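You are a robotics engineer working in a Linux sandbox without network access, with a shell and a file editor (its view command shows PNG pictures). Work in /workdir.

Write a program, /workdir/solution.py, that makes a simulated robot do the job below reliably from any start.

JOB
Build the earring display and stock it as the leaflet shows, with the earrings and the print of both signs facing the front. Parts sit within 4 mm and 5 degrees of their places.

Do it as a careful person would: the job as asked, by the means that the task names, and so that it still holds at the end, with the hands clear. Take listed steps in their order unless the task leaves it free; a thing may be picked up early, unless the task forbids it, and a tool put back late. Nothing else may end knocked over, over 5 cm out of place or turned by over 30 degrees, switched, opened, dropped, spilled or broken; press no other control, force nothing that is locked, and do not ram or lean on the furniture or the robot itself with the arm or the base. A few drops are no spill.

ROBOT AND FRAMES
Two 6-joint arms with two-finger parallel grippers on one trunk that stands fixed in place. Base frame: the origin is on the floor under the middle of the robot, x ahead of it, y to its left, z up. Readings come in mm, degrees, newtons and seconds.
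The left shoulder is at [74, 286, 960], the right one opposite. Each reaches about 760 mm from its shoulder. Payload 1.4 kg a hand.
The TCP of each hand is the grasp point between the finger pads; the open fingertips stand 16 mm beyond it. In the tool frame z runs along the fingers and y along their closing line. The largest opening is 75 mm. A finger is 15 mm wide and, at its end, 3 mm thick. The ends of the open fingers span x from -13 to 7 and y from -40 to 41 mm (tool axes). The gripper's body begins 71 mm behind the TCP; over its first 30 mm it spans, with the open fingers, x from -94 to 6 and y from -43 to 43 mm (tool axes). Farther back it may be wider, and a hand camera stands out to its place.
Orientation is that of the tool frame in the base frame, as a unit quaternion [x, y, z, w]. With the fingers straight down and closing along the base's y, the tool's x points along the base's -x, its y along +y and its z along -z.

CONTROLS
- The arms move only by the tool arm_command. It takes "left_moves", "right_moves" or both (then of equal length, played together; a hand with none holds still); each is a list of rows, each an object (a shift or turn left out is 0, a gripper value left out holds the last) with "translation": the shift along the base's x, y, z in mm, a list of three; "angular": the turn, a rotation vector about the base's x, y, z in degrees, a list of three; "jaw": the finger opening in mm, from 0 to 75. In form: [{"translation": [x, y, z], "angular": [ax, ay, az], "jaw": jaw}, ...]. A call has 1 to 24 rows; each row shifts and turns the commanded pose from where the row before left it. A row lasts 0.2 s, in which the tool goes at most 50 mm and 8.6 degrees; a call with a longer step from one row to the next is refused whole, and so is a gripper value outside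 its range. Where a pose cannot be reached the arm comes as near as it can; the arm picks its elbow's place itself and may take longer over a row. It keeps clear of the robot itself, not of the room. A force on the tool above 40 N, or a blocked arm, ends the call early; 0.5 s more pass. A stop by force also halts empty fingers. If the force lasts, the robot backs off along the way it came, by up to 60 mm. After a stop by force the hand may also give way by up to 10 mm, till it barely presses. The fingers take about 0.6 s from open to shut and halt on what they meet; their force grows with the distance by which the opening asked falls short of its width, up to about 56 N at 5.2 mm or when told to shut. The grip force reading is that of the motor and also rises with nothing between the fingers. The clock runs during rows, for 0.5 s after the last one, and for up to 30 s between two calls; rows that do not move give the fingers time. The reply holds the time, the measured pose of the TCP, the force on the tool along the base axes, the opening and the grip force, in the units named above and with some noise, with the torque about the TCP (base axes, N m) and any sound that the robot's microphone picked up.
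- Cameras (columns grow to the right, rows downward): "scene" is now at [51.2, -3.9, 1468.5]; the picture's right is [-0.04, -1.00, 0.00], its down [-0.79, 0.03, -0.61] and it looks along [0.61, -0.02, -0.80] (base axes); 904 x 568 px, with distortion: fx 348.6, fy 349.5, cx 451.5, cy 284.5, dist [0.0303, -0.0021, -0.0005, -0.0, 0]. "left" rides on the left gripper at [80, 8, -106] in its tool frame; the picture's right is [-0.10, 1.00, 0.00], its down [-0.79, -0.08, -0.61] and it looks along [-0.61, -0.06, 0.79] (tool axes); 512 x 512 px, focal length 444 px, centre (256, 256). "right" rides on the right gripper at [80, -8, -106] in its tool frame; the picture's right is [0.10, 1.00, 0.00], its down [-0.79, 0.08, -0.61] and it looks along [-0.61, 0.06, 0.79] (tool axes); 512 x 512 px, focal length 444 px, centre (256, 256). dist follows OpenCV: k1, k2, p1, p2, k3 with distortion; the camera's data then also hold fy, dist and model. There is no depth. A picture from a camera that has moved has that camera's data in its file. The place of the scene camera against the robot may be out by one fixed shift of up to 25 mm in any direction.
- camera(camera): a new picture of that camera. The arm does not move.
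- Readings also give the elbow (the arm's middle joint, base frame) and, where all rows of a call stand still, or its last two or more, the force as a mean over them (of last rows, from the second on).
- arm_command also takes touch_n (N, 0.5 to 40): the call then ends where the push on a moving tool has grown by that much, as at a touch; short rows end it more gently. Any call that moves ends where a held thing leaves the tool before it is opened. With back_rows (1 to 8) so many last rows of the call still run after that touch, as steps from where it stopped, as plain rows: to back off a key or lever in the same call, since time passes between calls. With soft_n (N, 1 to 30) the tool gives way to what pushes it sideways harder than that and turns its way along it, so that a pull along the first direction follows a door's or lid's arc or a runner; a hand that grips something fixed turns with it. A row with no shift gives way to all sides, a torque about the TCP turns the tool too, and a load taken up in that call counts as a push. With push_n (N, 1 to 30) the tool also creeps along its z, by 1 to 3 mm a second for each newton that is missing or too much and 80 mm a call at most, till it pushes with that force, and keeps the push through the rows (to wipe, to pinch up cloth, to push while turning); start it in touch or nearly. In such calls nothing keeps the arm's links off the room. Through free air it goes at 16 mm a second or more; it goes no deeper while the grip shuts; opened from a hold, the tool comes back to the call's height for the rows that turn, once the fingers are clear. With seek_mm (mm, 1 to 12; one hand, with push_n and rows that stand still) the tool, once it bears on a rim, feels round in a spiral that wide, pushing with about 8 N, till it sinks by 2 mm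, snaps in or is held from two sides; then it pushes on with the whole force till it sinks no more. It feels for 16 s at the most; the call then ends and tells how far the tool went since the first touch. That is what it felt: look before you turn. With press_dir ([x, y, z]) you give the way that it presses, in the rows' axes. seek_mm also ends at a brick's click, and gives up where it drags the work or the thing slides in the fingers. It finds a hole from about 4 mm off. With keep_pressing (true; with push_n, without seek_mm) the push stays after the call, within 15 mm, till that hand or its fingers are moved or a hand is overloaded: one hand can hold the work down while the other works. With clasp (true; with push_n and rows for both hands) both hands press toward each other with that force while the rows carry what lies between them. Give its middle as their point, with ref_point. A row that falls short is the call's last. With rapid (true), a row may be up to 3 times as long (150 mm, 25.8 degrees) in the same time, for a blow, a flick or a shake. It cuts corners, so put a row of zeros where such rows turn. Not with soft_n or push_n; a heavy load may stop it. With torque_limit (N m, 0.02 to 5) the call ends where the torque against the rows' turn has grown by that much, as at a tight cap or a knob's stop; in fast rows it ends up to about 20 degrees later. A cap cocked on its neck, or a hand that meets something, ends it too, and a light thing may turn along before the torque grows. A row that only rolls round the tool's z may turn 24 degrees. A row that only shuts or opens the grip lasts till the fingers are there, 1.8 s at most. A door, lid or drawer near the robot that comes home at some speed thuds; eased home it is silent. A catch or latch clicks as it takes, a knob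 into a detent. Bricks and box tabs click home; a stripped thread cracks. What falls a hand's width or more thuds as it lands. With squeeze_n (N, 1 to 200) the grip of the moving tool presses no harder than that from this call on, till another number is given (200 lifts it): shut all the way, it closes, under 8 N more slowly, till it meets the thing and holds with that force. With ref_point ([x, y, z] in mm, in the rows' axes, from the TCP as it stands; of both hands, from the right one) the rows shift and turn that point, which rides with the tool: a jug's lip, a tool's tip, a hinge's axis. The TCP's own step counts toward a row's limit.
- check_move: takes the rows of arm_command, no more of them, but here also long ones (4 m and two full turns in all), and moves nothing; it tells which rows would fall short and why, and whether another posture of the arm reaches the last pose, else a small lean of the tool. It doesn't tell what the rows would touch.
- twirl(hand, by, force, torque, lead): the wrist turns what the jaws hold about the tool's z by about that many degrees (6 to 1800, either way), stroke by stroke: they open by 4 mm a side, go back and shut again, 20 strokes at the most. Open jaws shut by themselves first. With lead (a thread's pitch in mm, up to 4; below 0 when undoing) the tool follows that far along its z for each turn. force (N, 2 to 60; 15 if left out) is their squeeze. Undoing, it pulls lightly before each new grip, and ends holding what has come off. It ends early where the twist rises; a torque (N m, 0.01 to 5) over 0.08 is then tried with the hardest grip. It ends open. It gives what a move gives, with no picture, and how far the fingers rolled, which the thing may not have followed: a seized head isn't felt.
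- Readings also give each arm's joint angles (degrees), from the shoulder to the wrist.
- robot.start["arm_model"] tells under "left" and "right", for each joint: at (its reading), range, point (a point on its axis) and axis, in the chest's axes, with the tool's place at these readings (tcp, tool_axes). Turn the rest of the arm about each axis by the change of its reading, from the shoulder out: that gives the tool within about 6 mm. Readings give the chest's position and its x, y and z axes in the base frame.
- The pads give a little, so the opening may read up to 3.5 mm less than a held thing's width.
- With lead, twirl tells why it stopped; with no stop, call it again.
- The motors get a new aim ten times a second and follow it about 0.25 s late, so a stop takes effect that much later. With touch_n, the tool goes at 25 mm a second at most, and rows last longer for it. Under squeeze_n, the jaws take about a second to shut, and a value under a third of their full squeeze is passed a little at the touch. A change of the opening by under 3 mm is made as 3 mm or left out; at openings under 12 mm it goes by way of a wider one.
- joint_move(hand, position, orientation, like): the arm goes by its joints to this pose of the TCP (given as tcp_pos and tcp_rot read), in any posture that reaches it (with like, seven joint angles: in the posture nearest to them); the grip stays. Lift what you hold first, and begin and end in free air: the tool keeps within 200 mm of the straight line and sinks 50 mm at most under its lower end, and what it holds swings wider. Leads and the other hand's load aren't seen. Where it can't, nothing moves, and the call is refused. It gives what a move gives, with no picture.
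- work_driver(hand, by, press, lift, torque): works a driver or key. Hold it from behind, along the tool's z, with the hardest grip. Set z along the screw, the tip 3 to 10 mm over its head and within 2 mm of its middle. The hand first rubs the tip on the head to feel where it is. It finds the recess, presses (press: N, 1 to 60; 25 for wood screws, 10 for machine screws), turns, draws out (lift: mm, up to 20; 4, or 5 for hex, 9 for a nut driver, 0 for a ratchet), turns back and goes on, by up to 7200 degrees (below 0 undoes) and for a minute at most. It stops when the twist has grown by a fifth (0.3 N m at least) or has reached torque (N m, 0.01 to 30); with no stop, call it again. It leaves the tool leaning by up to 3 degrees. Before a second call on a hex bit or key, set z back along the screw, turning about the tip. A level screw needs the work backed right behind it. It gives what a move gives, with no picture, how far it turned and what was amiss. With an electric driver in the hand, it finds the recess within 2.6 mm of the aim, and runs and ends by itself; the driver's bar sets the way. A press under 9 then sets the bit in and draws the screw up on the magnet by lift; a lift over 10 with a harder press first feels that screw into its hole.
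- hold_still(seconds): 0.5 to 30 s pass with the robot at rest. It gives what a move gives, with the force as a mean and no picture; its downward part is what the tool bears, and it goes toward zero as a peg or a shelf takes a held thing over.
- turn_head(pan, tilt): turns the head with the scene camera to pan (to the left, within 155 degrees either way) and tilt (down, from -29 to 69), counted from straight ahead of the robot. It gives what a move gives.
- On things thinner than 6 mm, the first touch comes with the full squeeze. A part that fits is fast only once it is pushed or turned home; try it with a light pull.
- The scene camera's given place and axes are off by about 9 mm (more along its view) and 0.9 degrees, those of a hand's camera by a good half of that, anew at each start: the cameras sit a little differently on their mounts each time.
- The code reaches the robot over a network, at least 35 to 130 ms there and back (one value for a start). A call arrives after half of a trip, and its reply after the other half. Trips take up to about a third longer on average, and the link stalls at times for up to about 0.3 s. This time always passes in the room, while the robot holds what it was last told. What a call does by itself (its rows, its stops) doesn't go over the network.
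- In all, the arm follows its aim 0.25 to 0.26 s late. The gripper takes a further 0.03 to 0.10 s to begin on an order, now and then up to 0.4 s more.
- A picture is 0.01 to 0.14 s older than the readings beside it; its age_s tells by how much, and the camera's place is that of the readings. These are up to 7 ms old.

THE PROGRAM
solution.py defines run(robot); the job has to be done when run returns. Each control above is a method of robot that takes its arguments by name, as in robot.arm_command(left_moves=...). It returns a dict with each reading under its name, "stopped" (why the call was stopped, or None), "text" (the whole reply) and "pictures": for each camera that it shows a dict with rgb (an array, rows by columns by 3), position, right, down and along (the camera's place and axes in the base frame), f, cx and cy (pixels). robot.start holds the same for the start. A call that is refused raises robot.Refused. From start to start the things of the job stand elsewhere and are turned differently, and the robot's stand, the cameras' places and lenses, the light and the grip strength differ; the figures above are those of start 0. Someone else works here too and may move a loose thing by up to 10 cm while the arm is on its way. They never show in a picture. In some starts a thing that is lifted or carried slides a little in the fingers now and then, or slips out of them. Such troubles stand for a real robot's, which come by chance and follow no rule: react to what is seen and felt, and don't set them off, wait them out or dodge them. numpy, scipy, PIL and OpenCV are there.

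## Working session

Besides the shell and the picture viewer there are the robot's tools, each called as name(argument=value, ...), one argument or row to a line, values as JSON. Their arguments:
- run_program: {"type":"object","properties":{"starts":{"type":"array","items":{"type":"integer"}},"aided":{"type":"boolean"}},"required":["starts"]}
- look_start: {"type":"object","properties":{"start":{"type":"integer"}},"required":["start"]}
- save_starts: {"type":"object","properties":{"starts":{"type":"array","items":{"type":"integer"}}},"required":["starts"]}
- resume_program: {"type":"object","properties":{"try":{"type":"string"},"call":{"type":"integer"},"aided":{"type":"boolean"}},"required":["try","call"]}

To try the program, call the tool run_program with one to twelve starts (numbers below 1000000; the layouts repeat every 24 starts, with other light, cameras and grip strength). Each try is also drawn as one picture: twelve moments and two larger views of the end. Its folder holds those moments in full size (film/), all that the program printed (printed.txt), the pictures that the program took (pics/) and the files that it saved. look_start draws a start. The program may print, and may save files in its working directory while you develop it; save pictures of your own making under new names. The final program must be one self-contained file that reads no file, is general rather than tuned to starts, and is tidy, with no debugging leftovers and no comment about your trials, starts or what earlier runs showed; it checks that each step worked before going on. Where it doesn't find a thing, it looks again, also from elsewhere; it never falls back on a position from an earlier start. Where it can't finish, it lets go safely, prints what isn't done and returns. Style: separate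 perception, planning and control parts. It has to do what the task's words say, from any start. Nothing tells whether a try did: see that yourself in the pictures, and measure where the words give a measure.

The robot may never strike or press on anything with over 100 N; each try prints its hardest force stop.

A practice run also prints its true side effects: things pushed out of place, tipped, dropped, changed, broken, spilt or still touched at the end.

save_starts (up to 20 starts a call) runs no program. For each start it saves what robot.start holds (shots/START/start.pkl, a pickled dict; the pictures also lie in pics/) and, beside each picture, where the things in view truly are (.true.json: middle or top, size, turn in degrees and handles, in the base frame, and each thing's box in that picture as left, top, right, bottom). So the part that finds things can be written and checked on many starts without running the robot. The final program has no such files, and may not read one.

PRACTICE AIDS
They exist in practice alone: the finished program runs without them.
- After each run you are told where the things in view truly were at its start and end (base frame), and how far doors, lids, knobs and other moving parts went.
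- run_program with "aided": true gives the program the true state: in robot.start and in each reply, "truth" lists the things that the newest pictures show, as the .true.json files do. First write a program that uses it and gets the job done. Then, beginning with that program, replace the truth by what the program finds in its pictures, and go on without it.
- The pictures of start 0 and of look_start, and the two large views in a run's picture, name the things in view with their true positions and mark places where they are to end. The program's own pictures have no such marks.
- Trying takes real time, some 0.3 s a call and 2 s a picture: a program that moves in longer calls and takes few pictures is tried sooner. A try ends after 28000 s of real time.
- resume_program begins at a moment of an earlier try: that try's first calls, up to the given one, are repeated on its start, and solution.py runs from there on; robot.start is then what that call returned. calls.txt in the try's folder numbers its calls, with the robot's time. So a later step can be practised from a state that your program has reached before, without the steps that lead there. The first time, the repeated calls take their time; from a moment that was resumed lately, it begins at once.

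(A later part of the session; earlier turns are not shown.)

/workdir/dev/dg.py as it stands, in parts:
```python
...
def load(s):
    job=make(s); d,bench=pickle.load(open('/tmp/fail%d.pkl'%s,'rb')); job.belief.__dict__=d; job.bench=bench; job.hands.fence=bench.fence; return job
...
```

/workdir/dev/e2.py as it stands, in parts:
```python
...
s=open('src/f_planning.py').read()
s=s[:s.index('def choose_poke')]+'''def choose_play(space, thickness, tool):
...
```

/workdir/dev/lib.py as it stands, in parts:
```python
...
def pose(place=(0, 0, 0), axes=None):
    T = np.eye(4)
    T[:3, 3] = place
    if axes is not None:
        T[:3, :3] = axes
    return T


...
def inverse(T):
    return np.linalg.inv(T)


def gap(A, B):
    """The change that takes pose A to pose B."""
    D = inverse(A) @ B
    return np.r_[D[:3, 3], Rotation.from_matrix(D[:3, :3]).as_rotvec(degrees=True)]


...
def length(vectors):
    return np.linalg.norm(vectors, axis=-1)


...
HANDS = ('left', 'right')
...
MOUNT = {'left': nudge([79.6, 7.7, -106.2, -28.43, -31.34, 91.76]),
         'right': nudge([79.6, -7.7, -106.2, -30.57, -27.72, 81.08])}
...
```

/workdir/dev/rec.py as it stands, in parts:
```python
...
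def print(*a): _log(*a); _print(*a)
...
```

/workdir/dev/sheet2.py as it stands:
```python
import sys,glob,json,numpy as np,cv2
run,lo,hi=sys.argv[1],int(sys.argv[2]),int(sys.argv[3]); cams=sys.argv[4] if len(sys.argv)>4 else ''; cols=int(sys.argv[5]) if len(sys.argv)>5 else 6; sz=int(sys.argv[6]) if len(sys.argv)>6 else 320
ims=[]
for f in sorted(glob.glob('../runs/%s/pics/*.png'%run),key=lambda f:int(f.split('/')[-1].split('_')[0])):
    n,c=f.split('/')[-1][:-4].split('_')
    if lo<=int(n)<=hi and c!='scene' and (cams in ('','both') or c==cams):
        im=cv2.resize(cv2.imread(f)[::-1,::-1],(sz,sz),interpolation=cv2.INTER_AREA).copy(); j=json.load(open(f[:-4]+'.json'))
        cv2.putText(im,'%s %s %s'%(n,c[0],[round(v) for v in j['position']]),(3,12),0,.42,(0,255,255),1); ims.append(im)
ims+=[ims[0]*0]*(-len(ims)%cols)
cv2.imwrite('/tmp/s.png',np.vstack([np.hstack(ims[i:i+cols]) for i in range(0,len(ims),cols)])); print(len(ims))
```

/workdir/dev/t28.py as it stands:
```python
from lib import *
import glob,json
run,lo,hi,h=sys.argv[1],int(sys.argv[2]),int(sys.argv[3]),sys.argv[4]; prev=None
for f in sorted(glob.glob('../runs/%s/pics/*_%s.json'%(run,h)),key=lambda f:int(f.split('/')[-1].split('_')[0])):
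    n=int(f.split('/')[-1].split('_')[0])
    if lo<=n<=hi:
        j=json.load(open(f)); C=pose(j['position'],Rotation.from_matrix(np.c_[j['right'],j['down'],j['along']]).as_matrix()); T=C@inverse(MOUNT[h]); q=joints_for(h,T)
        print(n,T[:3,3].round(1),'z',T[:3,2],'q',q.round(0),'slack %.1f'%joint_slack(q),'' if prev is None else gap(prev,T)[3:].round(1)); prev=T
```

View /tmp/s.png

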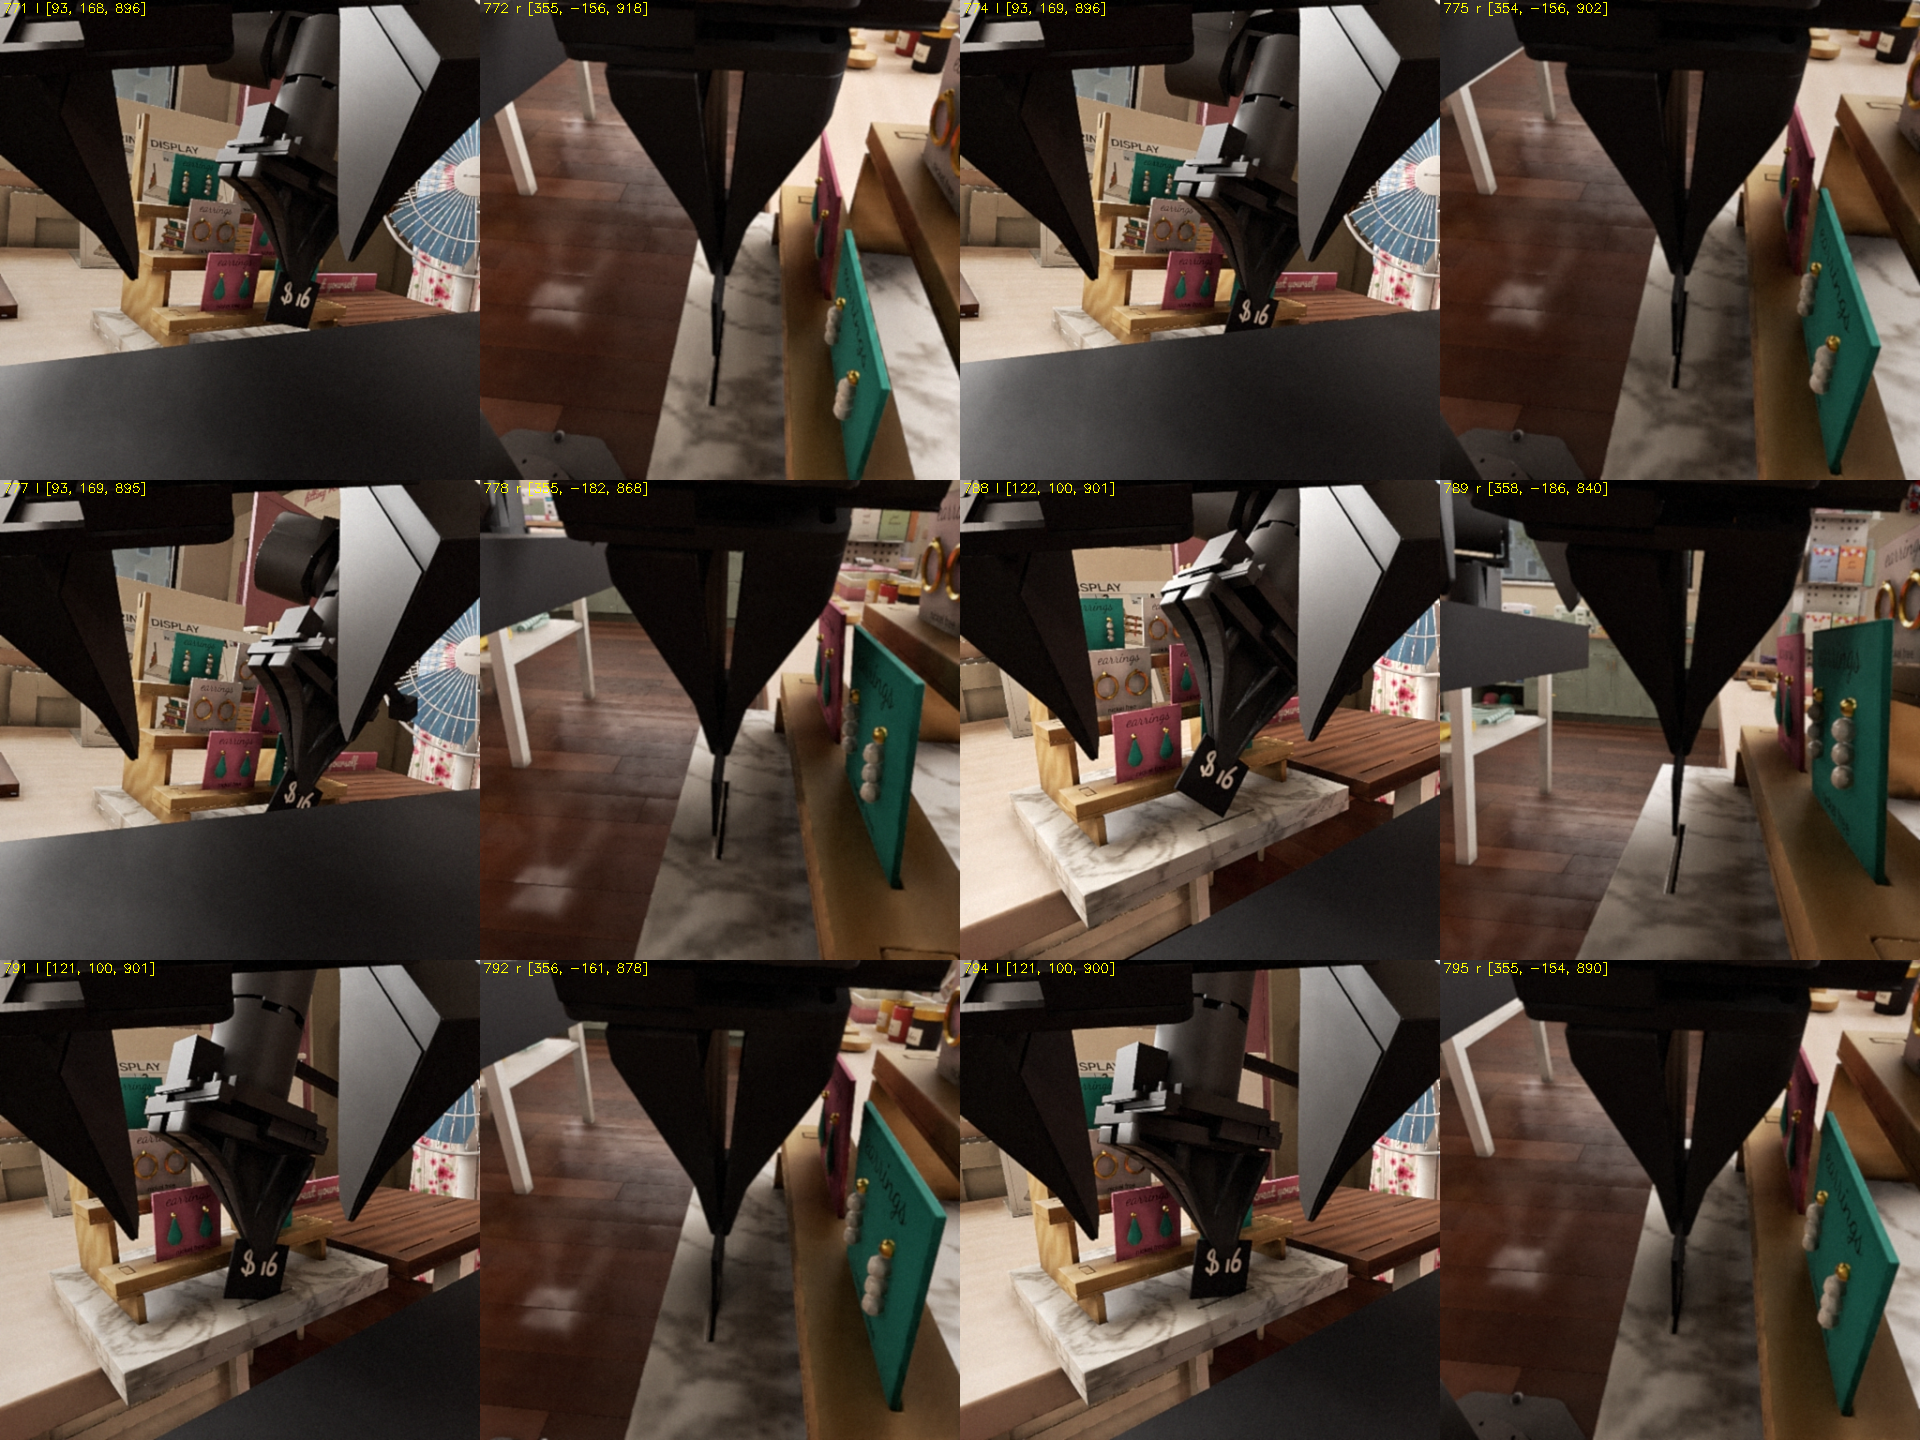

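```bash
cd /workdir/dev; sed -n 1,175p src/d_vision.py
```

```text
# ======================================================================================
# Perception: fitting the models' edges to a picture
# ======================================================================================

class View:
    """What a camera takes in from where it is believed to be; the picture may be still to come."""

    def __init__(self, belief, camera, rgb=None, focal=FOCAL, centre=(255.5, 255.5), size=(PIXELS, PIXELS)):
        self.camera, self.frame = camera, f'{camera} camera'
        self.focal, self.centre, self.size = focal, np.array(centre), np.array(size)
        self.image = None if rgb is None else cv2.GaussianBlur(rgb.astype(np.float32), (0, 0), .6)
        self.mask = self.robot_mask(belief)

    def project(self, points):
        return points[..., :2] / np.maximum(points[..., 2:], 4) * self.focal + self.centre

    def robot_mask(self, belief):
        """Where the robot's own arms are in the way."""
        mask = np.zeros(self.size[::-1], np.uint8)
        for hand in HANDS:
            to_camera = belief.relative(hand, self.frame)
            doubt = belief.spread(hand, self.frame)[:3].max()
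            for hull in hand_hulls(belief.opening[hand]):
                points = carry(to_camera, hull)
                if points[:, 2].min() > 0 or hand == self.camera:
                    outline = cv2.convexHull(self.project(points).astype(np.int32))
                    margin = 4 + min(25, 1.5 * doubt * self.focal / max(points[:, 2].mean(), 60))
                    cv2.fillConvexPoly(mask, outline, 1)
                    cv2.polylines(mask, [outline], True, 1, int(2 * margin))
            if hand != self.camera:
                links, radii = arm_balls(hand, belief.true_joints(hand))
                centres = np.vstack([carry(to_camera, HAND_BALLS[:, :3]),
                                     carry(inverse(belief.world(self.frame)), links)])
                for centre, radius in zip(centres, np.r_[HAND_BALLS[:, 3], radii] + min(doubt, 15)):
                    if centre[2] > radius:
                        cv2.circle(mask, self.project(centre).astype(int), int(radius * self.focal / centre[2]), 1, -1)
        return mask > 0

    def shows(self, points):
        pixels = self.project(points)
        inside = (points[:, 2] > 20) & (pixels > 4).all(1) & (pixels < self.size - 5).all(1)
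        inside[inside] = ~self.mask[tuple(pixels[inside, ::-1].astype(int).T)]
        return inside


class Dots:
    """Dots on model edges as some views should show them, and how each moves across its edge with the state."""

    def __init__(self, pieces):
        """A piece: view, owner, pose in the camera, its sensitivity, points, tangents, bright sides, edges."""
        columns = []
        for number, (view, owner, T, sensitivity, points, tangents, bright, edges) in enumerate(pieces):
            seen = carry(T, points)
            pixels = view.project(seen)
            along = view.project(carry(T, points + .1 * tangents)) - pixels
            normal = along[:, ::-1] * (-1, 1) / length(along)[:, None]
            polarity = np.sign(((view.project(carry(T, points + .1 * bright)) - pixels) * normal).sum(1))
            scale = view.focal / seen[:, 2:]
            by_shift = np.c_[normal, -(normal * seen[:, :2]).sum(1) / seen[:, 2]] * scale @ T[:3, :3]
            by_state = np.c_[by_shift, np.cross(points, by_shift) * RAD] @ sensitivity
            columns.append((np.full(len(points), view.camera), np.full(len(points), owner), pixels, normal, polarity,
                            by_state, scale[:, 0], edges + 1000 * number))
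        self.views = list(dict.fromkeys(piece[0] for piece in pieces))
        self.camera, self.owner, self.pixels, self.normal, self.polarity, self.by_state, scale, edges = \
            (np.concatenate(column) for column in zip(*columns))
        _, self.edge, counts = np.unique(edges, return_inverse=True, return_counts=True)
        self.fellows = counts[self.edge]
        self.vote = np.minimum(1, np.sqrt(4 / self.fellows))
        self.weight = 1 / (.35 ** 2 + (.1 * scale) ** 2) / np.maximum(1, self.fellows / 3)

    def peaks(self, reach):
        shown = [(view, self.camera == view.camera) for view in self.views]
        found = [edge_peaks(view.image, self.pixels[own], self.normal[own], self.polarity[own], reach)
                 for view, own in shown if own.any()]
        return [np.concatenate(column) for column in zip(*found)]


def dots_of_things(belief, views, names):
    pieces = []
    for view in views:
        to_things = {name: belief.relative(view.frame, name) for name in belief.things()}
        for name in names:
            shape, T = shape_of(name), inverse(to_things[name])
            to_eye = to_things[name][:3, 3] - shape.points
            to_eye /= length(to_eye)[:, None]
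            facing, other_facing = (to_eye * shape.face).sum(1), (to_eye * shape.other_face).sum(1)
            crease = (facing > 0) & (other_facing > 0)
            on_top = shape.face[:, 2] > .5
            chosen = np.flatnonzero((np.maximum(facing, other_facing) > .03) & (on_top | ~crease)
                                    & (np.abs((to_eye * shape.tangent).sum(1)) < .97)
                                    & view.shows(carry(T, shape.points)))
            for other, to_other in to_things.items():
                lifted = shape.points[chosen] + .2 * (shape.face[chosen] + shape.other_face[chosen])
                hidden = shape_of(other).hides(to_other[:3, 3], carry(to_other @ T, lifted))
                chosen = chosen[~hidden]
            shaded = (facing > 0) & on_top & (crease | shape.rim)
            pieces.append((view, name, T, belief.sensitivity(name, view.frame), shape.points[chosen],
                           shape.tangent[chosen], -(shape.other_face * shaded[:, None])[chosen], shape.edge[chosen]))
    return Dots(pieces)


FINGER_OUTLINE = np.array([[6.8, 25.2, -55.4], [6.6, 7.5, -12.6], [6.5, 2.65, 15], [5.6, .2, 15],
                           [-5.4, -.2, 13.7], [-32.4, .9, -16]])


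def dots_of_fingers(belief, view):
    """The outline of the camera's own dark fingers against the table."""
    hand, pieces = view.camera, []
    edges = np.repeat(np.arange(5), (14, 10, 2, 3, 14))
    along = np.concatenate([np.linspace(0, 1, count + 2)[1:-1] for count in np.bincount(edges)])
    T = belief.relative(hand, view.frame)
    for outline, way in zip(finger_pair(FINGER_OUTLINE, belief.opening[hand]), (1, -1)):
        tangents = np.diff(outline, axis=0)[edges]
        points = outline[edges] + along[:, None] * tangents
        tangents /= length(tangents)[:, None]
        outward = way * np.cross(points - inverse(T)[:3, 3], tangents)
        chosen = (np.abs(view.project(carry(T, points)) - view.centre) < view.size / 2 - 5).all(1)
        pieces.append((view, hand, T, belief.sensitivity(hand, view.frame), points[chosen], tangents[chosen],
                       (outward / length(outward)[:, None])[chosen], edges[chosen]))
    return Dots(pieces)


def sample(image, pixels):
    return cv2.remap(image, pixels.astype(np.float32), None, cv2.INTER_LINEAR, borderMode=cv2.BORDER_REPLICATE)


def edge_peaks(image, pixels, normal, polarity, reach):
    """The strongest picture edges along each dot's normal: offsets in pixels and strengths from 0 to 1."""
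    steps = np.arange(-reach - 1, reach + 1.01, .5)
    line = pixels[:, None] + normal[:, None] * steps[:, None]
    aside = (normal[:, ::-1] * (-1, 1))[:, None]
    profile = np.mean([sample(image, line + k * aside) for k in (-2, -.7, .7, 2)], axis=0)
    rise, colour = profile[:, 2:] - profile[:, :-2], profile[:, 1:-1]
    light, light_rise = colour.mean(2), rise.mean(2)
    hue_rise = rise - colour * (light_rise / (light + 1))[..., None]
    slope = np.sqrt(light_rise ** 2 + 2 * (hue_rise ** 2).sum(2))
    before, here, after = slope[:, :-2], slope[:, 1:-1], slope[:, 2:]
    peak = (here >= after) & (here > before) & (light_rise[:, 1:-1] * polarity[:, None] >= 0)
    clearness = (here / (light[:, 1:-1] + 40)) ** 2
    strength = peak * clearness / (clearness + .045 ** 2)
    offset = steps[2:-2] + peak * .25 * (after - before) / np.maximum(2 * here - after - before, 1e-6)
    # The camera's tone curve draws an edge toward its dark side.
    contrast = np.pad((light[:, 4:] - light[:, :-4]) / (light[:, 4:] + light[:, :-4] + 20), ((0, 0), (1, 1)), 'edge')
    offset += .31 * contrast + .12 * np.tanh(10 * contrast)
    best = np.argsort(-strength, axis=1)[:, :3 + reach // 8]
    return np.take_along_axis(offset, best, 1), np.take_along_axis(strength, best, 1)


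def search_change(moves, spots, offset, strength, beam=120):
    """The change of state that puts most dots on picture edges.

    A beam search: one dot after another is paired with each picture edge near it, or with none.
    Each pairing narrows the guess, and guesses are ranked by how well all dots could still fit.
    """
    some = np.argsort(RANDOM.exponential(size=len(moves)) / spots.vote)[:220]
    moves, offset, strength = moves[some], offset[some].astype(np.float32), strength[some].astype(np.float32)
    sizes, ways = np.linalg.eigh(moves.T @ moves / len(moves))
    ways = ways.T[-np.clip((sizes > .15 ** 2).sum(), 1, 16):]
    moves = (moves @ ways.T).astype(np.float32)
    pairs = (moves[:, :, None] * moves[:, None]).reshape(len(moves), -1)
    mean, cov = np.zeros((1, len(ways)), np.float32), np.eye(len(ways), dtype=np.float32)[None]
    # A dot is a good one to pair if its neighbours on the same edge see picture edges at the same offsets.
    alike = np.exp(-.5 * (offset[:, None, :, None] - offset[None, :, None]) ** 2 / 2) * strength[None, :, None]
    fellows = spots.edge[some][:, None] == spots.edge[some]
    backing = strength * (alike.max(3) * fellows[..., None]).sum(1) / (1 + fellows.sum(1))[:, None]
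    fresh = np.ones(len(moves))
    for _ in range(2 * len(ways) + 4):
        variance = cov.reshape(len(cov), -1) @ pairs.T
        appeal = np.sqrt(variance[:20].mean(0)) * backing.max(1) * fresh
        k = appeal.argmax()
        if variance[:20, k].mean() < .5:
            break
        fresh[fellows[k]] *= .5
        fresh[k] = 0
        spread = variance[:, k] + .5
```

```bash
cd /workdir/dev; python3 sheet2.py 042_start244 640 664 both 4 400; cp /tmp/s.png /tmp/s1.png; python3 sheet2.py 042_start243 372 400 both 4 400; cp /tmp/s.png /tmp/s2.png; sed -n 140,240p src/b_models.py
```

```text
12
12
def arm_balls(hand, q):
    """Centres and radii of balls that cover the links behind the hand."""
    _, shoulder, elbow, wrist, motor = arm_links(hand, q)
    centres = [motor, *np.linspace(wrist, elbow, 7), *np.linspace(elbow, shoulder, 5)[1:]]
    return np.stack(centres, -2), np.array([46, 45, 36, 36, 38, 40, 44, 52, 44, 44, 46, 55.])


def hand_cloud(tool, opening):
    """Centres and radii of balls that stand for the hand."""
    fingers = np.vstack(finger_pair(FINGER_POINTS, opening))
    return carry(tool, np.vstack([fingers, HAND_BALLS[:, :3]])), np.r_[np.zeros(len(fingers)), HAND_BALLS[:, 3]]


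def arm_cloud(hand, q, opening):
    (points, radii), (links, link_radii) = hand_cloud(tool_pose(hand, q), opening), arm_balls(hand, q)
    return np.concatenate([points, links], -2), np.r_[radii, link_radii]


def hand_hulls(opening):
    """Convex pieces, in tool axes, of the fingers and the palm."""
    rings = [grid((x0, x1), (0, thick), (z,)) for z, x0, x1, thick in FINGER]
    return [PALM] + [hull for a, b in zip(rings, rings[1:]) for hull in finger_pair(np.vstack([a, b]), opening)]


# ======================================================================================
# Models of the parts
# ======================================================================================
# A part's origin is the middle of its underside; x runs to the viewer's right, y to the back.

class Shape:
    """Boxes for clearance and occlusion, and dots along the edges that a camera can see."""

    def __init__(self, boxes, edges):
        self.low, self.high = np.array(boxes, float).transpose(1, 0, 2)
        self.bounds = np.array([self.low.min(0), self.high.max(0)])
        self.middle, self.size = self.bounds.mean(0), self.bounds[1] - self.bounds[0]
        rows = []
        for number, (a, b, face, other_face, rim) in enumerate(edges):
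            if other_face[2] > face[2]:
                face, other_face = other_face, face
            count = max(1, round(length(b - a) / (3 if length(b - a) < 80 else 4.5) - .5))
            rows += [np.r_[point, (b - a) / length(b - a), face, other_face, rim, number]
                     for point in np.linspace(a, b, count + 2)[1:-1]]
        rows = np.reshape(rows, (-1, 14))
        self.points, self.tangent, self.face, self.other_face = np.split(rows[:, :12], 4, axis=1)
        self.rim, self.edge = rows[:, 12] > 0, rows[:, 13].astype(int)

    def hides(self, eye, points):
        ray = (points - eye)[:, None] + 1e-9
        a, b = (self.low - eye) / ray, (self.high - eye) / ray
        enter, leave = np.minimum(a, b).max(2), np.maximum(a, b).min(2)
        return ((enter < leave) & (enter < 1) & (leave > 0)).any(1)

    def footprint(self, pitch=1000):
        ring = grid(*self.bounds.T[:2], (0,))[[0, 1, 3, 2, 0]]
        return np.vstack([dots(a, b, pitch)[1:] for a, b in zip(ring, ring[1:])])

    def distance(self, points):
        beyond = np.maximum(self.low - points[:, None], points[:, None] - self.high)
        return (length(np.maximum(beyond, 0)) + np.minimum(beyond.max(2), 0)).min(1)


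def box_edges(low, high):
    edges, span, axes = [], np.array([low, high], float), np.eye(3)
    for k, a, b in itertools.product(range(3), (0, 1), (0, 1)):
        i, j = (k + 1) % 3, (k + 2) % 3
        ends = span.copy()
        ends[:, i], ends[:, j] = span[a, i], span[b, j]
        edges.append((*ends, axes[i] * (2 * a - 1), axes[j] * (2 * b - 1), False))
    return edges


def rim_edges(middle, width, depth, up=Z):
    edges = []
    for (normal, along, a, b), way in itertools.product(((X, Y, width, depth), (Y, X, depth, width)), (-1, 1)):
        centre = middle + way * normal * a / 2
        edges.append((centre - along * b / 2, centre + along * b / 2, up, -way * normal, True))
    return edges


def block(width, depth, height, slots=()):
    box = (-width / 2, -depth / 2, 0), (width / 2, depth / 2, height)
    rims = [edge for x, y, w, d in slots for edge in rim_edges(np.array([x, y, height]), w, d)]
    return Shape([box], box_edges(*box) + rims)


def plate_edges(outline, half):
    """The edges of a plate; its outline runs clockwise as seen from where 'half', half its thickness, points."""
    across, ways = half / length(half), np.roll(outline, -1, 0) - outline
    normals = np.cross(across, ways / length(ways)[:, None])
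    edges = []
    for k, point in enumerate(outline):
        edges += [(point + way * half, point + ways[k] + way * half, normals[k], way * across, False)
                  for way in (1, -1)]
        if np.cross(ways[k - 1], ways[k]) @ across < 0:
            edges.append((point - half, point + half, normals[k - 1], normals[k], False))
    return edges


SIDE_X, SIDE_Y, PRICE_Y, CARD_X = 85., 17., -80., 37.
STEP_FRONT = (-72, -29.4, 13.1, 53.1)
```

View /tmp/s1.png

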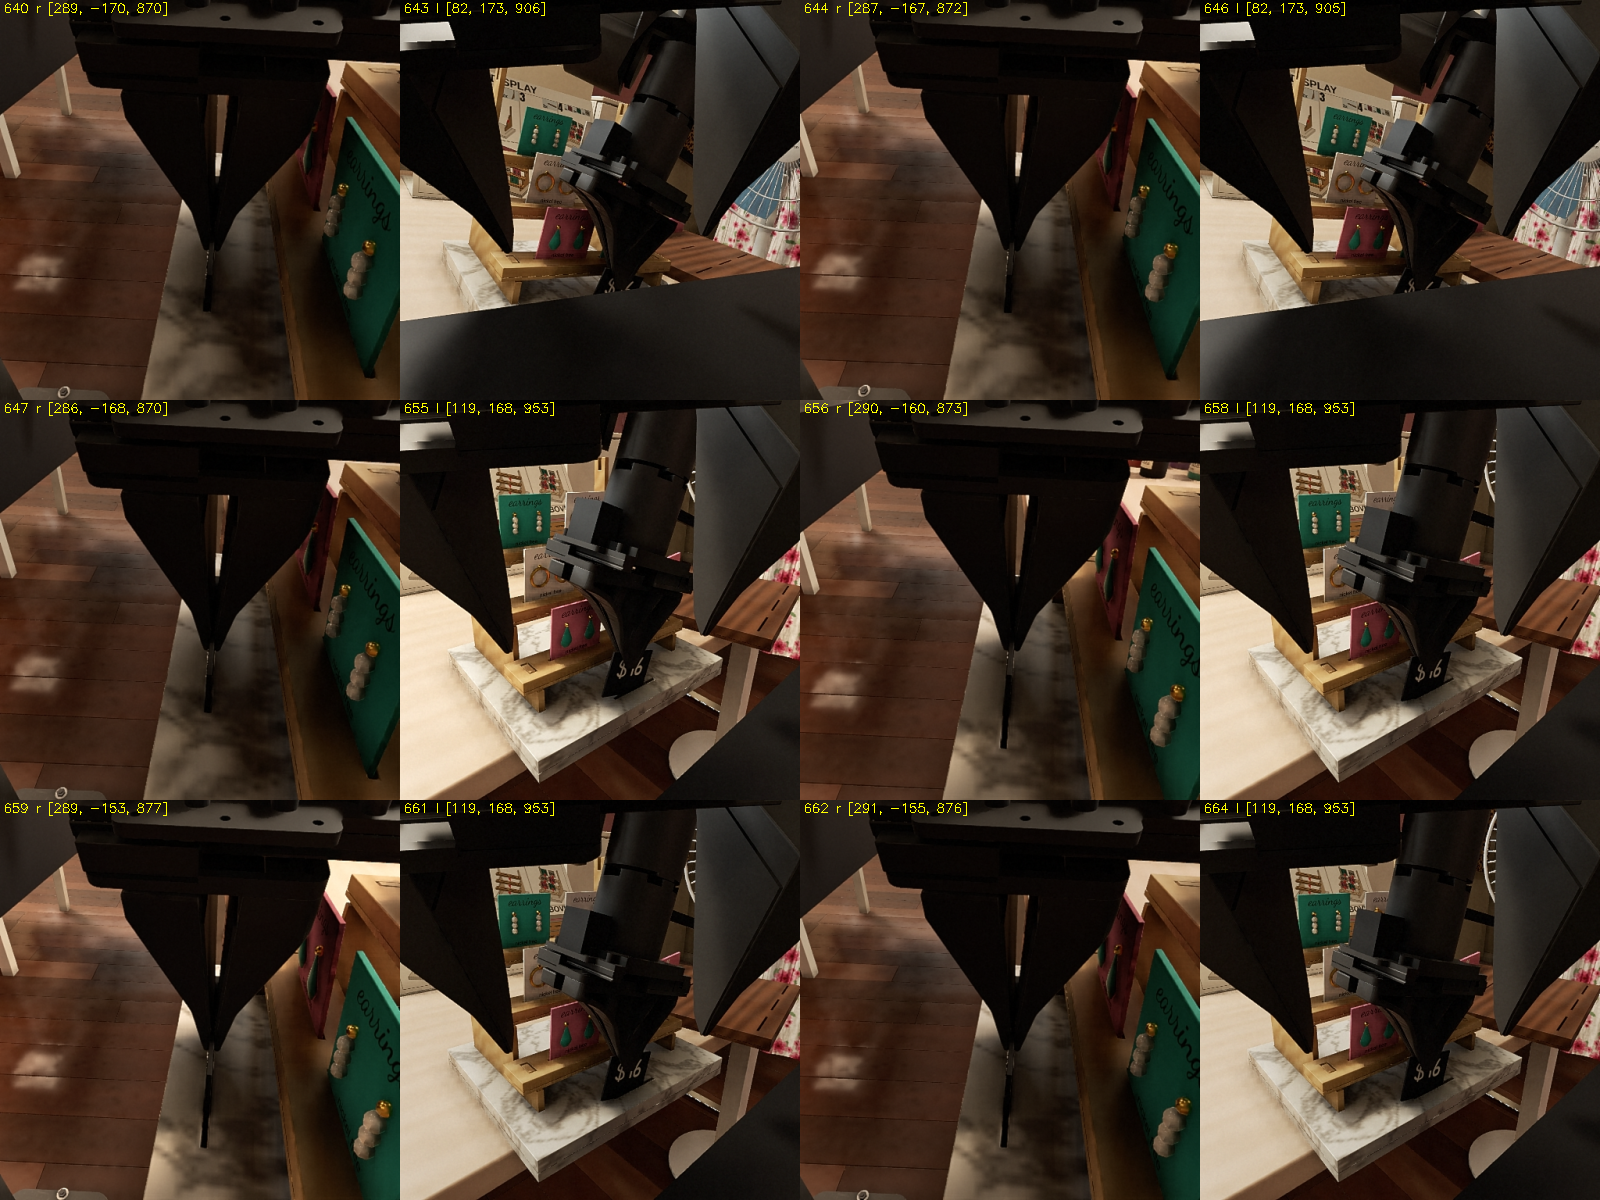

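```bash
cd /workdir/dev; cat > /tmp/p1.py <<'E'
from lib import *
import json
ims=[]
for run,n in (('042_start244','643_left'),('042_start244','655_left'),('042_start243','771_left'),('042_start243','788_left')):
    im=cv2.imread('../runs/%s/pics/%s.png'%(run,n)); j=json.load(open('../runs/%s/pics/%s.json'%(run,n)))
    R=np.c_[j['right'],j['down'],j['along']]
    for (x,z),c in (((163,852),(0,255,0)),((163,866),(0,0,255))):
        P=(np.array([[x,y,z] for y in range(-470,470,5)])-j['position'])@R; P=P[P[:,2]>10]
        for p in P[:,:2]/P[:,2:]*444.4+255.5: cv2.circle(im,tuple(int(v) for v in p),1,c,-1)
    ims.append(im)
cv2.imwrite('/tmp/s.png',np.hstack(ims))
E
PYTHONPATH=. python3 /tmp/p1.py
```

```text
Traceback (most recent call last):
  File "/tmp/p1.py", line 1, in <module>
    from lib import *
  File "/workdir/dev/lib.py", line 10, in <module>
    import cv2
ModuleNotFoundError: No module named 'cv2'
```

View /tmp/s.png

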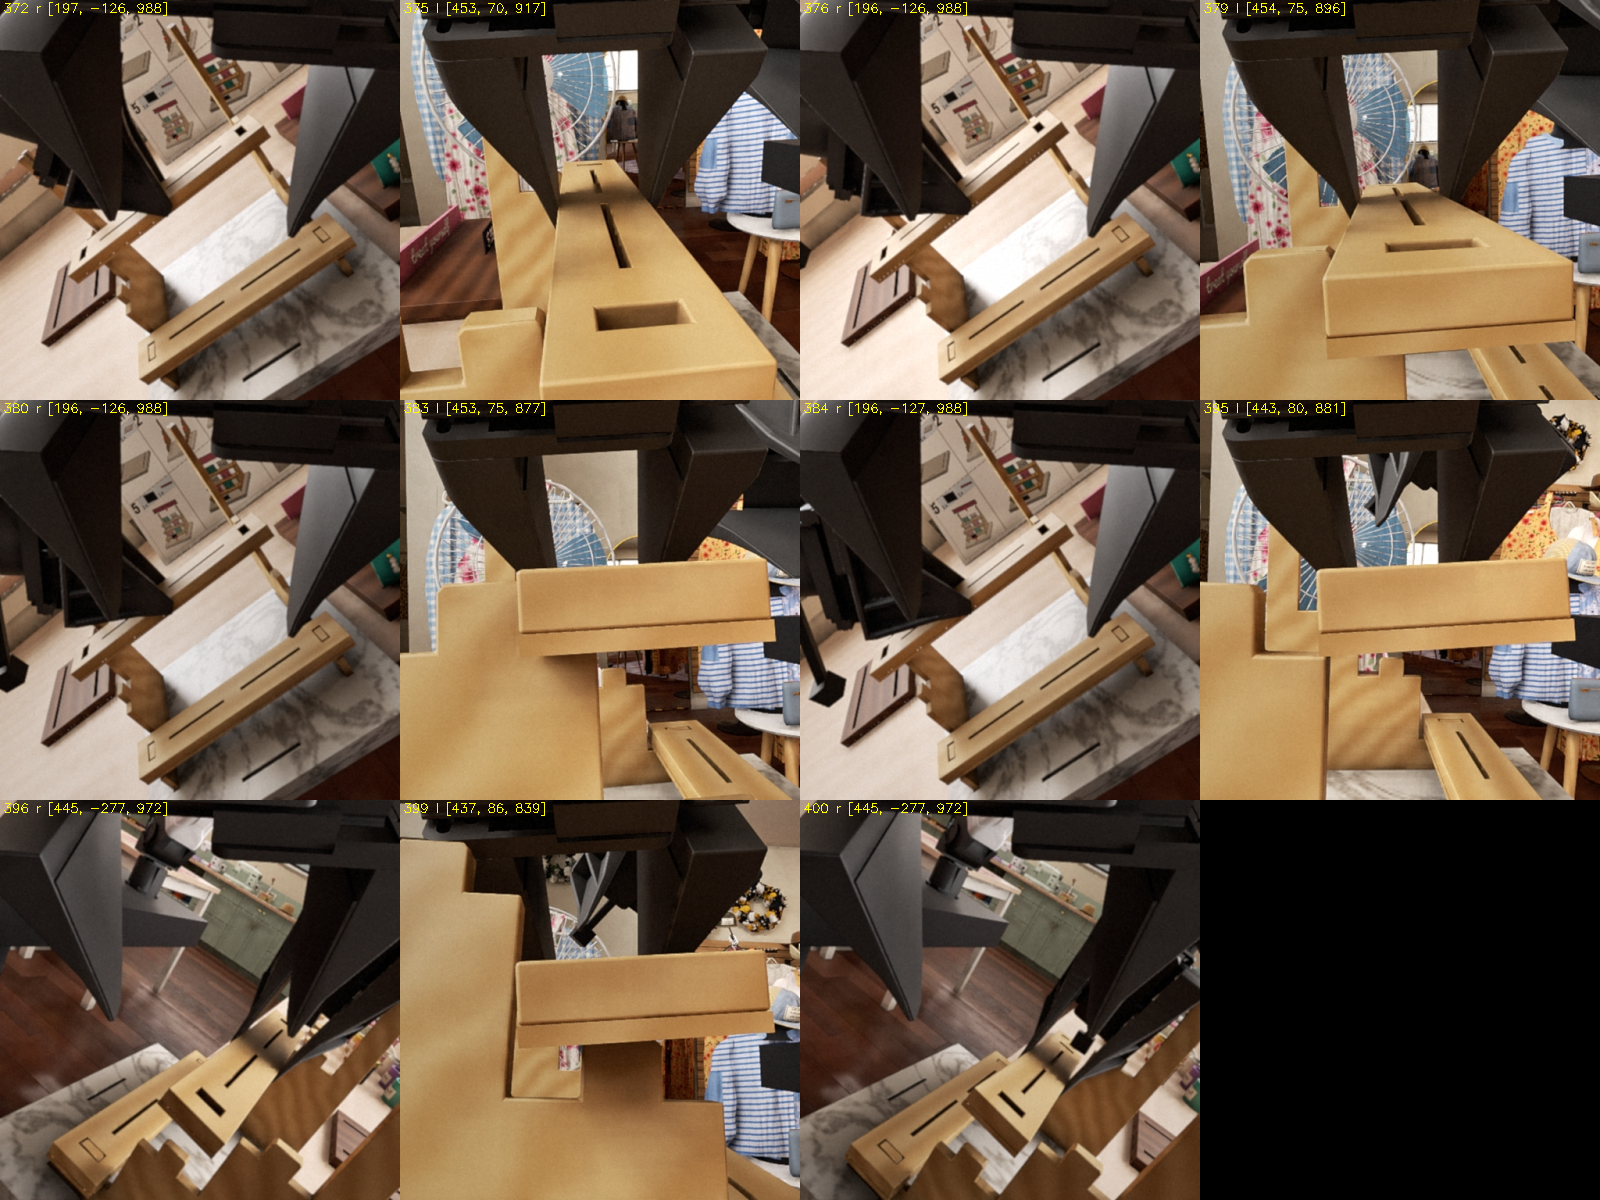

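View /tmp/s2.png

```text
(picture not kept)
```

```bash
cd /workdir/dev; cp /tmp/p1.py p1.py; python3 p1.py; python3 t28.py 042_start243 345 430 left; cat > t29.py <<'E'
# for each clean run: how far the holding hand's tilt wandered within stretches of paired pictures
from lib import *
import glob,json
for run in sorted(glob.glob('../runs/%s*'%sys.argv[1])):
    out=[]
    for h in HANDS:
        seq=[]
        for f in sorted(glob.glob(run+'/pics/*_%s.json'%h),key=lambda f:int(f.split('/')[-1].split('_')[0])):
            n=int(f.split('/')[-1].split('_')[0]); j=json.load(open(f)); C=pose(j['position'],Rotation.from_matrix(np.c_[j['right'],j['down'],j['along']]).as_matrix()); seq.append((n,C@inverse(MOUNT[h])))
        st=0
        for k in range(1,len(seq)+1):
            if k==len(seq) or length(seq[k][1][:3,3]-seq[k-1][1][:3,3])>45 or seq[k][0]-seq[k-1][0]>7:
                a=[gap(seq[st][1],T)[4] for _,T in seq[st:k]]
                if k-st>3 and np.ptp(a)>17 and seq[st][1][2,3]>790: out.append('%s%d-%d:%s'%(h[0],seq[st][0],seq[k-1][0],' '.join('%d'%round(v) for v in a)))
                st=k
    print(run.split('/')[-1]); print('\n'.join('    '+o for o in out))
E
python3 t29.py 042
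```

```text
348 [492.3 293.8 792.5] z [ 0.12 -0.27 -0.95] q [ -0.  41.  92.  40. -16.  73.] slack 43.8 
352 [489.5 296.  782.6] z [ 0.11 -0.28 -0.95] q [  0.  42.  92.  39. -16.  74.] slack 43.5 [ 0.8 -0.1 -0.3]
357 [493.4 283.5 760.7] z [ 0.12 -0.29 -0.95] q [ -1.  45.  93.  35. -16.  72.] slack 44.6 [-0.3 -0.6  0.5]
362 [491.7 285.1 786.5] z [ 0.11 -0.28 -0.95] q [ -1.  42.  91.  40. -16.  72.] slack 44.8 [ 0.4  0.4 -0.5]
365 [441.8 -55.7 897.5] z [-0.05 -0.43 -0.9 ] q [-40.  56.  41.  68. -21.  46.] slack 6.4 [10.2 -7.6 12.3]
368 [445.8 -57.2 892.6] z [-0.02 -0.46 -0.89] q [-39.  53.  48.  62. -22.  46.] slack 10.8 [-1.2 -2.3  0.7]
371 [447.4 -58.  886.7] z [-0.01 -0.55 -0.84] q [-38.  48.  61.  50. -26.  46.] slack 20.6 [-0.8 -5.5  0.4]
375 [445.1 -59.5 889. ] z [-0.01 -0.65 -0.76] q [-36.  43.  71.  39. -32.  45.] slack 31.9 [ 0.3 -7.6  0.6]
379 [445.8 -57.4 885.9] z [-0.02 -0.75 -0.66] q [-34.  40.  80.  28. -39.  44.] slack 43.1 [ 0.7 -7.8 -0.5]
383 [442.2 -57.5 887.4] z [-0.04 -0.84 -0.54] q [-32.  37.  89.  16. -48.  42.] slack 39.5 [ 1.5 -8.8  0.5]
395 [434.2 -52.1 884.6] z [-0.07 -0.81 -0.58] q [-32.  38.  86.  24. -47.  41.] slack 40.4 [ 1.8  3.2 -3.8]
399 [431.1 -44.4 865.3] z [-0.06 -0.9  -0.43] q [-29.  37. 100.   1. -54.  35.] slack 32.5 [ -0.2 -10.   -0.1]
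402 [430.6 -49.3 862.4] z [-0.04 -0.9  -0.44] q [-30.  37. 101.  -1. -53.  34.] slack 33.9 [-0.9  0.2  0.5]
406 [426.4 -51.7 867.6] z [-0.06 -0.9  -0.42] q [-30.  37. 101.  -1. -54.  34.] slack 32.9 [ 1.  -0.7 -0.1]
409 [429.9 -46.3 862.7] z [-0.05 -0.91 -0.41] q [-29.  37. 103.  -5. -55.  35.] slack 32.1 [-0.6 -1.2  1.4]
412 [429.4 -45.2 853. ] z [-0.04 -0.91 -0.4 ] q [-29.  38. 104.  -7. -55.  34.] slack 32.0 [-0.3 -0.3 -0.5]
415 [428.5 -47.8 852.5] z [-0.03 -0.91 -0.41] q [-30.  38. 105.  -9. -54.  33.] slack 33.3 [-0.8  0.2  0.2]
418 [428.9 -49.6 852.2] z [-0.03 -0.89 -0.45] q [-30.  38. 102.  -3. -52.  35.] slack 35.5 [-0.1  2.8  0. ]
421 [430.5 -49.4 846.2] z [-0.02 -0.89 -0.46] q [-31.  38. 102.  -4. -51.  35.] slack 36.5 [-0.6  0.6 -0.1]
424 [427.8 -52.2 843.6] z [ 0.01 -0.88 -0.48] q [-32.  37. 104.  -6. -48.  37.] slack 39.0 [-1.5  0.9  3.6]
429 [426.3 -36.1 863.6] z [ 0.   -0.87 -0.49] q [-30.  34. 104.   0. -49.  39.] slack 38.3 [ 0.3  1.  -0.8]
042_start240
    r708-725:0 -1 -1 -6 13 12
042_start241
    r596-614:0 -1 -1 -5 13 12
042_start242
    l434-473:0 0 -1 -1 -2 -6 -6 -2 3 8 11 15 17
042_start243
    l365-383:0 -2 -8 -15 -23 -32
    r789-806:0 22 28 24 41 42
042_start244
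    r656-743:0 4 3 5 7 5 5 2 4 4 5 3 4 5 4 4 3 4 -3 20 6 6 1 5 4 18 20
042_start245
    r677-694:0 -1 -1 -6 12 12
042_start246
    r660-683:0 0 0 -1 0 -4 13 13
042_start247
    r653-671:0 0 0 -5 13 12
042_start248
    r693-714:0 -1 -1 0 -6 13 13
042_start249

042_start250
    r661-679:0 0 0 -6 13 12
042_start251
    r626-644:0 1 1 -5 13 12
```

View /tmp/s.png

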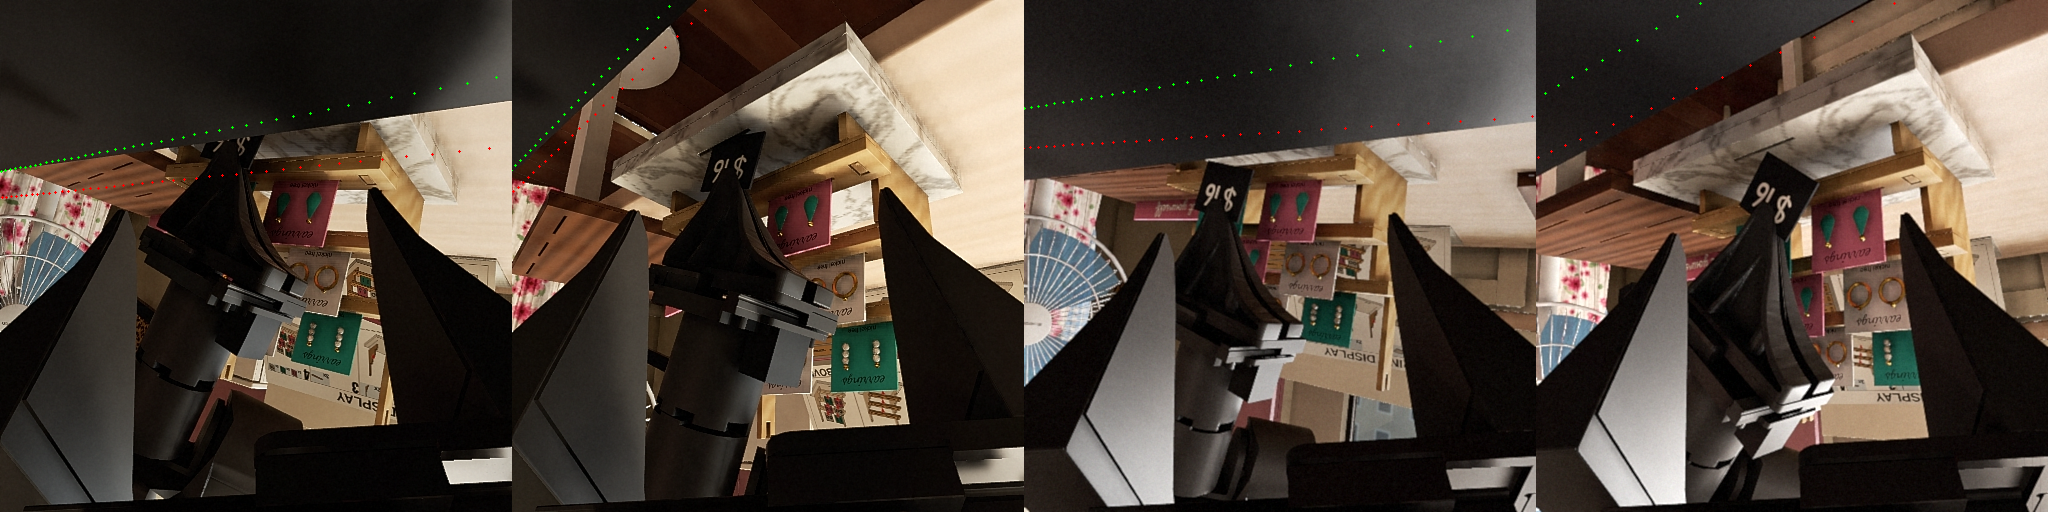

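```bash
cd /workdir/dev; for r in ../runs/041_*/say.txt ../runs/040_*/say.txt; do awk -v r=$(basename $(dirname $r)) '/INSTALL/{if(on)print line; on=($3=="shelf"); line=r" "$3$4" "$5" e"$7" "$8":"} on&&/catch|press_home|straighten/{gsub(/[\[\]]/,"",$3);gsub(/[\[\]]/,"",$4); split($3,a,","); split($4,b,","); line=line" "substr($2,1,1)substr($2,6,2)"("int(a[3]+.5)","int(b[3]+.5)")"} END{if(on)print line}' $r; done | cut -c1-300
```

```text
041_start205 shelf3 left e-1 [-2.1,0.,17.7]: c17(17,36) c18(12,29) c24(8,26) c17(6,20) c18(6,12) c24(1,6) p_h(0,0)
041_start205 shelf2 left e-1 [-2.1,0.,17.7]: c17(21,41) c18(12,29) c24(5,22) c17(3,17) c18(4,12) c24(2,2) sgh(2,2) sgh(3,1)
041_start205 shelf1 left e-1 [-4.1,0.,18.1]: c17(18,37) c18(12,33) c24(12,33) c24(4,25) c17(5,20) c18(5,12) c24(1,6) p_h(0,0) sgh(1,0)
041_start207 shelf3 left e-1 [-2.1,0.,17.7]:
041_start207 shelf3 left e-1 [-4.1,0.,18.1]: c17(19,39) c18(12,31) c24(5,22) c17(4,19) c18(2,4) p_h(0,1)
041_start207 shelf2 left e-1 [-2.1,0.,17.7]: c17(17,36) c18(12,29) c24(4,23) c17(8,22) c18(6,12) c24(2,5) p_h(1,0) sgh(1,0) sgh(2,1)
041_start207 shelf1 left e-1 [-4.1,0.,18.1]: c17(21,40) c18(13,34) c24(6,23) c17(5,19) c18(6,13) c24(2,5) p_h(0,1) sgh(0,1)
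041_start210 shelf3 left e-1 [-2.1,0.,17.7]: c17(16,38) c18(12,23) c24(10,21) c24(6,26) c17(3,17) c18(2,12) c24(1,7) p_h(0,0)
041_start210 shelf2 left e-1 [-2.1,0.,17.7]: c17(18,38) c18(13,23) c24(6,19) c17(4,18) c18(2,12) c24(2,2) sgh(2,2)
041_start210 shelf1 right e1 [4.1,0.,18.1]: c17(21,40) c18(12,33) c24(4,20) c17(2,15) c18(4,12) c24(2,12) c24(1,4) p_h(0,1) sgh(1,0) sgh(1,0)
041_start211 shelf3 left e-1 [-2.1,0.,17.7]: c17(18,39) c18(12,28) c24(10,23) c24(5,25) c17(3,17) c18(5,12) c24(1,5) p_h(0,0)
041_start211 shelf2 left e-1 [-4.1,0.,18.1]: c17(18,38) c18(12,28) c24(5,23) c17(5,20) c18(4,12) c24(1,8) p_h(0,0) sgh(0,0)
041_start211 shelf1 left e-1 [-6.1,0.,18.1]: c17(17,36) c18(12,32) c24(4,20) c17(4,17) c18(7,12) c24(1,2) sgh(2,2) sgh(3,3)
041_start212 shelf2 left e-1 [-2.1,0.,17.7]: c17(17,37) c18(12,28) c24(8,19) c17(4,19) c18(5,12) c24(1,4) p_h(0,0)
041_start212 shelf3 left e-1 [-4.1,0.,18.1]: c17(18,37) c18(12,24) c24(5,16) c17(4,18) c18(6,12) c24(1,4) p_h(0,0) sgh(0,1)
041_start212 shelf1 left e-1 [-6.1,0.,18.1]: c17(14,32) c18(12,29) c24(6,24) c17(6,21) c18(5,12) c24(1,2) sgh(2,2) sgh(2,2)
041_start213 shelf3 left e-1 [-2.1,0.,17.7]: c17(20,40) c18(12,28) c24(9,26) c17(5,19) c18(5,12) c24(1,4) p_h(0,0)
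041_start213 shelf2 left e-1 [-4.1,0.,18.1]: c17(17,36) c18(12,30) c24(4,21) c17(5,20) c18(5,12) c24(2,1) sgh(2,1)
041_start213 shelf1 right e1 [7.9,0.,17.9]: c17(17,37) c18(13,27) c24(11,22) c24(5,24) c17(3,17) c18(4,12) c24(1,6) p_h(0,0)
041_start214 shelf3 left e-1 [-2.1,0.,17.7]: c17(20,38) c18(12,28) c24(11,25) c24(5,26) c17(4,19) c18(5,12) c24(1,4) p_h(0,0)
041_start214 shelf1 left e-1 [-4.1,0.,18.1]: c17(21,39) c18(12,29) c24(6,23) c17(5,19) c18(6,12) c24(1,1)
041_start214 shelf2 left e-1 [-6.1,0.,18.1]: c17(23,41) c18(13,31) c24(5,17) c17(4,19) c18(4,13) c24(1,2)
041_start25 shelf3 left e-1 [-2.1,0.,17.7]: c17(18,37) c18(12,27) c24(8,22) c17(5,19) c18(5,12) c24(2,5) p_h(0,0)
041_start25 shelf2 left e-1 [-6.1,0.,18.1]:
041_start25 shelf2 left e-1 [-6.1,0.,18.1]: c17(14,32) c18(12,28) c24(8,24) c17(4,17) c18(4,12) c24(1,2) sgh(1,1) sgh(2,1)
041_start25 shelf1 right e1 [4.1,0.,18.1]: c17(13,34) c18(13,19) c24(2,12) c17(1,15) c18(2,12) c24(2,12) c24(2,12) c17(2,9) c18(2,2) sgh(2,1)
041_start41 shelf2 left e-1 [-2.1,0.,17.7]: c17(20,41) c18(12,30) c24(6,22) c17(4,18) c18(5,12) c24(1,3) p_h(0,0)
041_start41 shelf3 left e-1 [-7.9,0.,17.9]: c17(19,38) c18(12,27) c24(8,22) c17(3,18) c18(6,12) c24(2,2)
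041_start41 shelf1 left e-1 [-7.9,0.,17.9]: c17(21,39) c18(13,31) c24(6,17) c17(2,15) c18(6,13) c24(2,13) c24(2,13) c17(6,13) c18(7,13) c24(3,9) p_h(1,1) sgh(1,1)
040_start25 shelf3 left e-1 [-4.1,0.,18.1]: c17(17,35) c18(12,31) c24(4,19) c17(4,18) c18(2,12) c24(0,2) sgh(1,1)
040_start25 shelf2 left e-1 [-6.1,0.,18.1]: c17(15,33) c18(12,28) c24(4,21) c17(3,18) c18(6,12) c24(1,2) sgh(2,1) sgh(2,1)
040_start34 shelf1 left e1 [0.,0.,17.]: c17(16,37) c18(12,30) c24(5,23) c17(3,18) c18(7,12) c24(2,7) p_h(0,1)
040_start34 shelf3 left e-1 [-2.1,0.,17.7]: c17(17,37) c18(13,32) c24(6,25) c17(5,20) c18(5,12) c24(2,5) p_h(1,0) sgh(1,1)
040_start34 shelf2 left e-1 [-17.1,0.,17.7]: c17(19,39) c18(12,32) c24(7,20) c17(6,20) c18(4,12) c24(2,9) p_h(0,0) sgh(1,0)
040_start5 shelf2 left e-1 [-2.1,0.,17.7]: c17(17,38) c18(12,31) c24(6,24) c17(4,20) c18(6,12) c24(2,6) p_h(0,0)
040_start5 shelf1 left e-1 [-2.1,0.,17.7]:
040_start5 shelf1 left e-1 [-2.1,0.,17.7]: c17(22,42) c18(12,29) c24(5,22) c17(4,19) c18(5,12) c24(1,2) sgh(2,2) sgh(1,1)
040_start5 shelf3 right e1 [6.1,0.,18.1]: c17(19,38) c18(12,31) c24(3,15) c17(2,16) c18(5,13) c24(1,13) c24(1,10) c17(6,14) c18(1,2)
```

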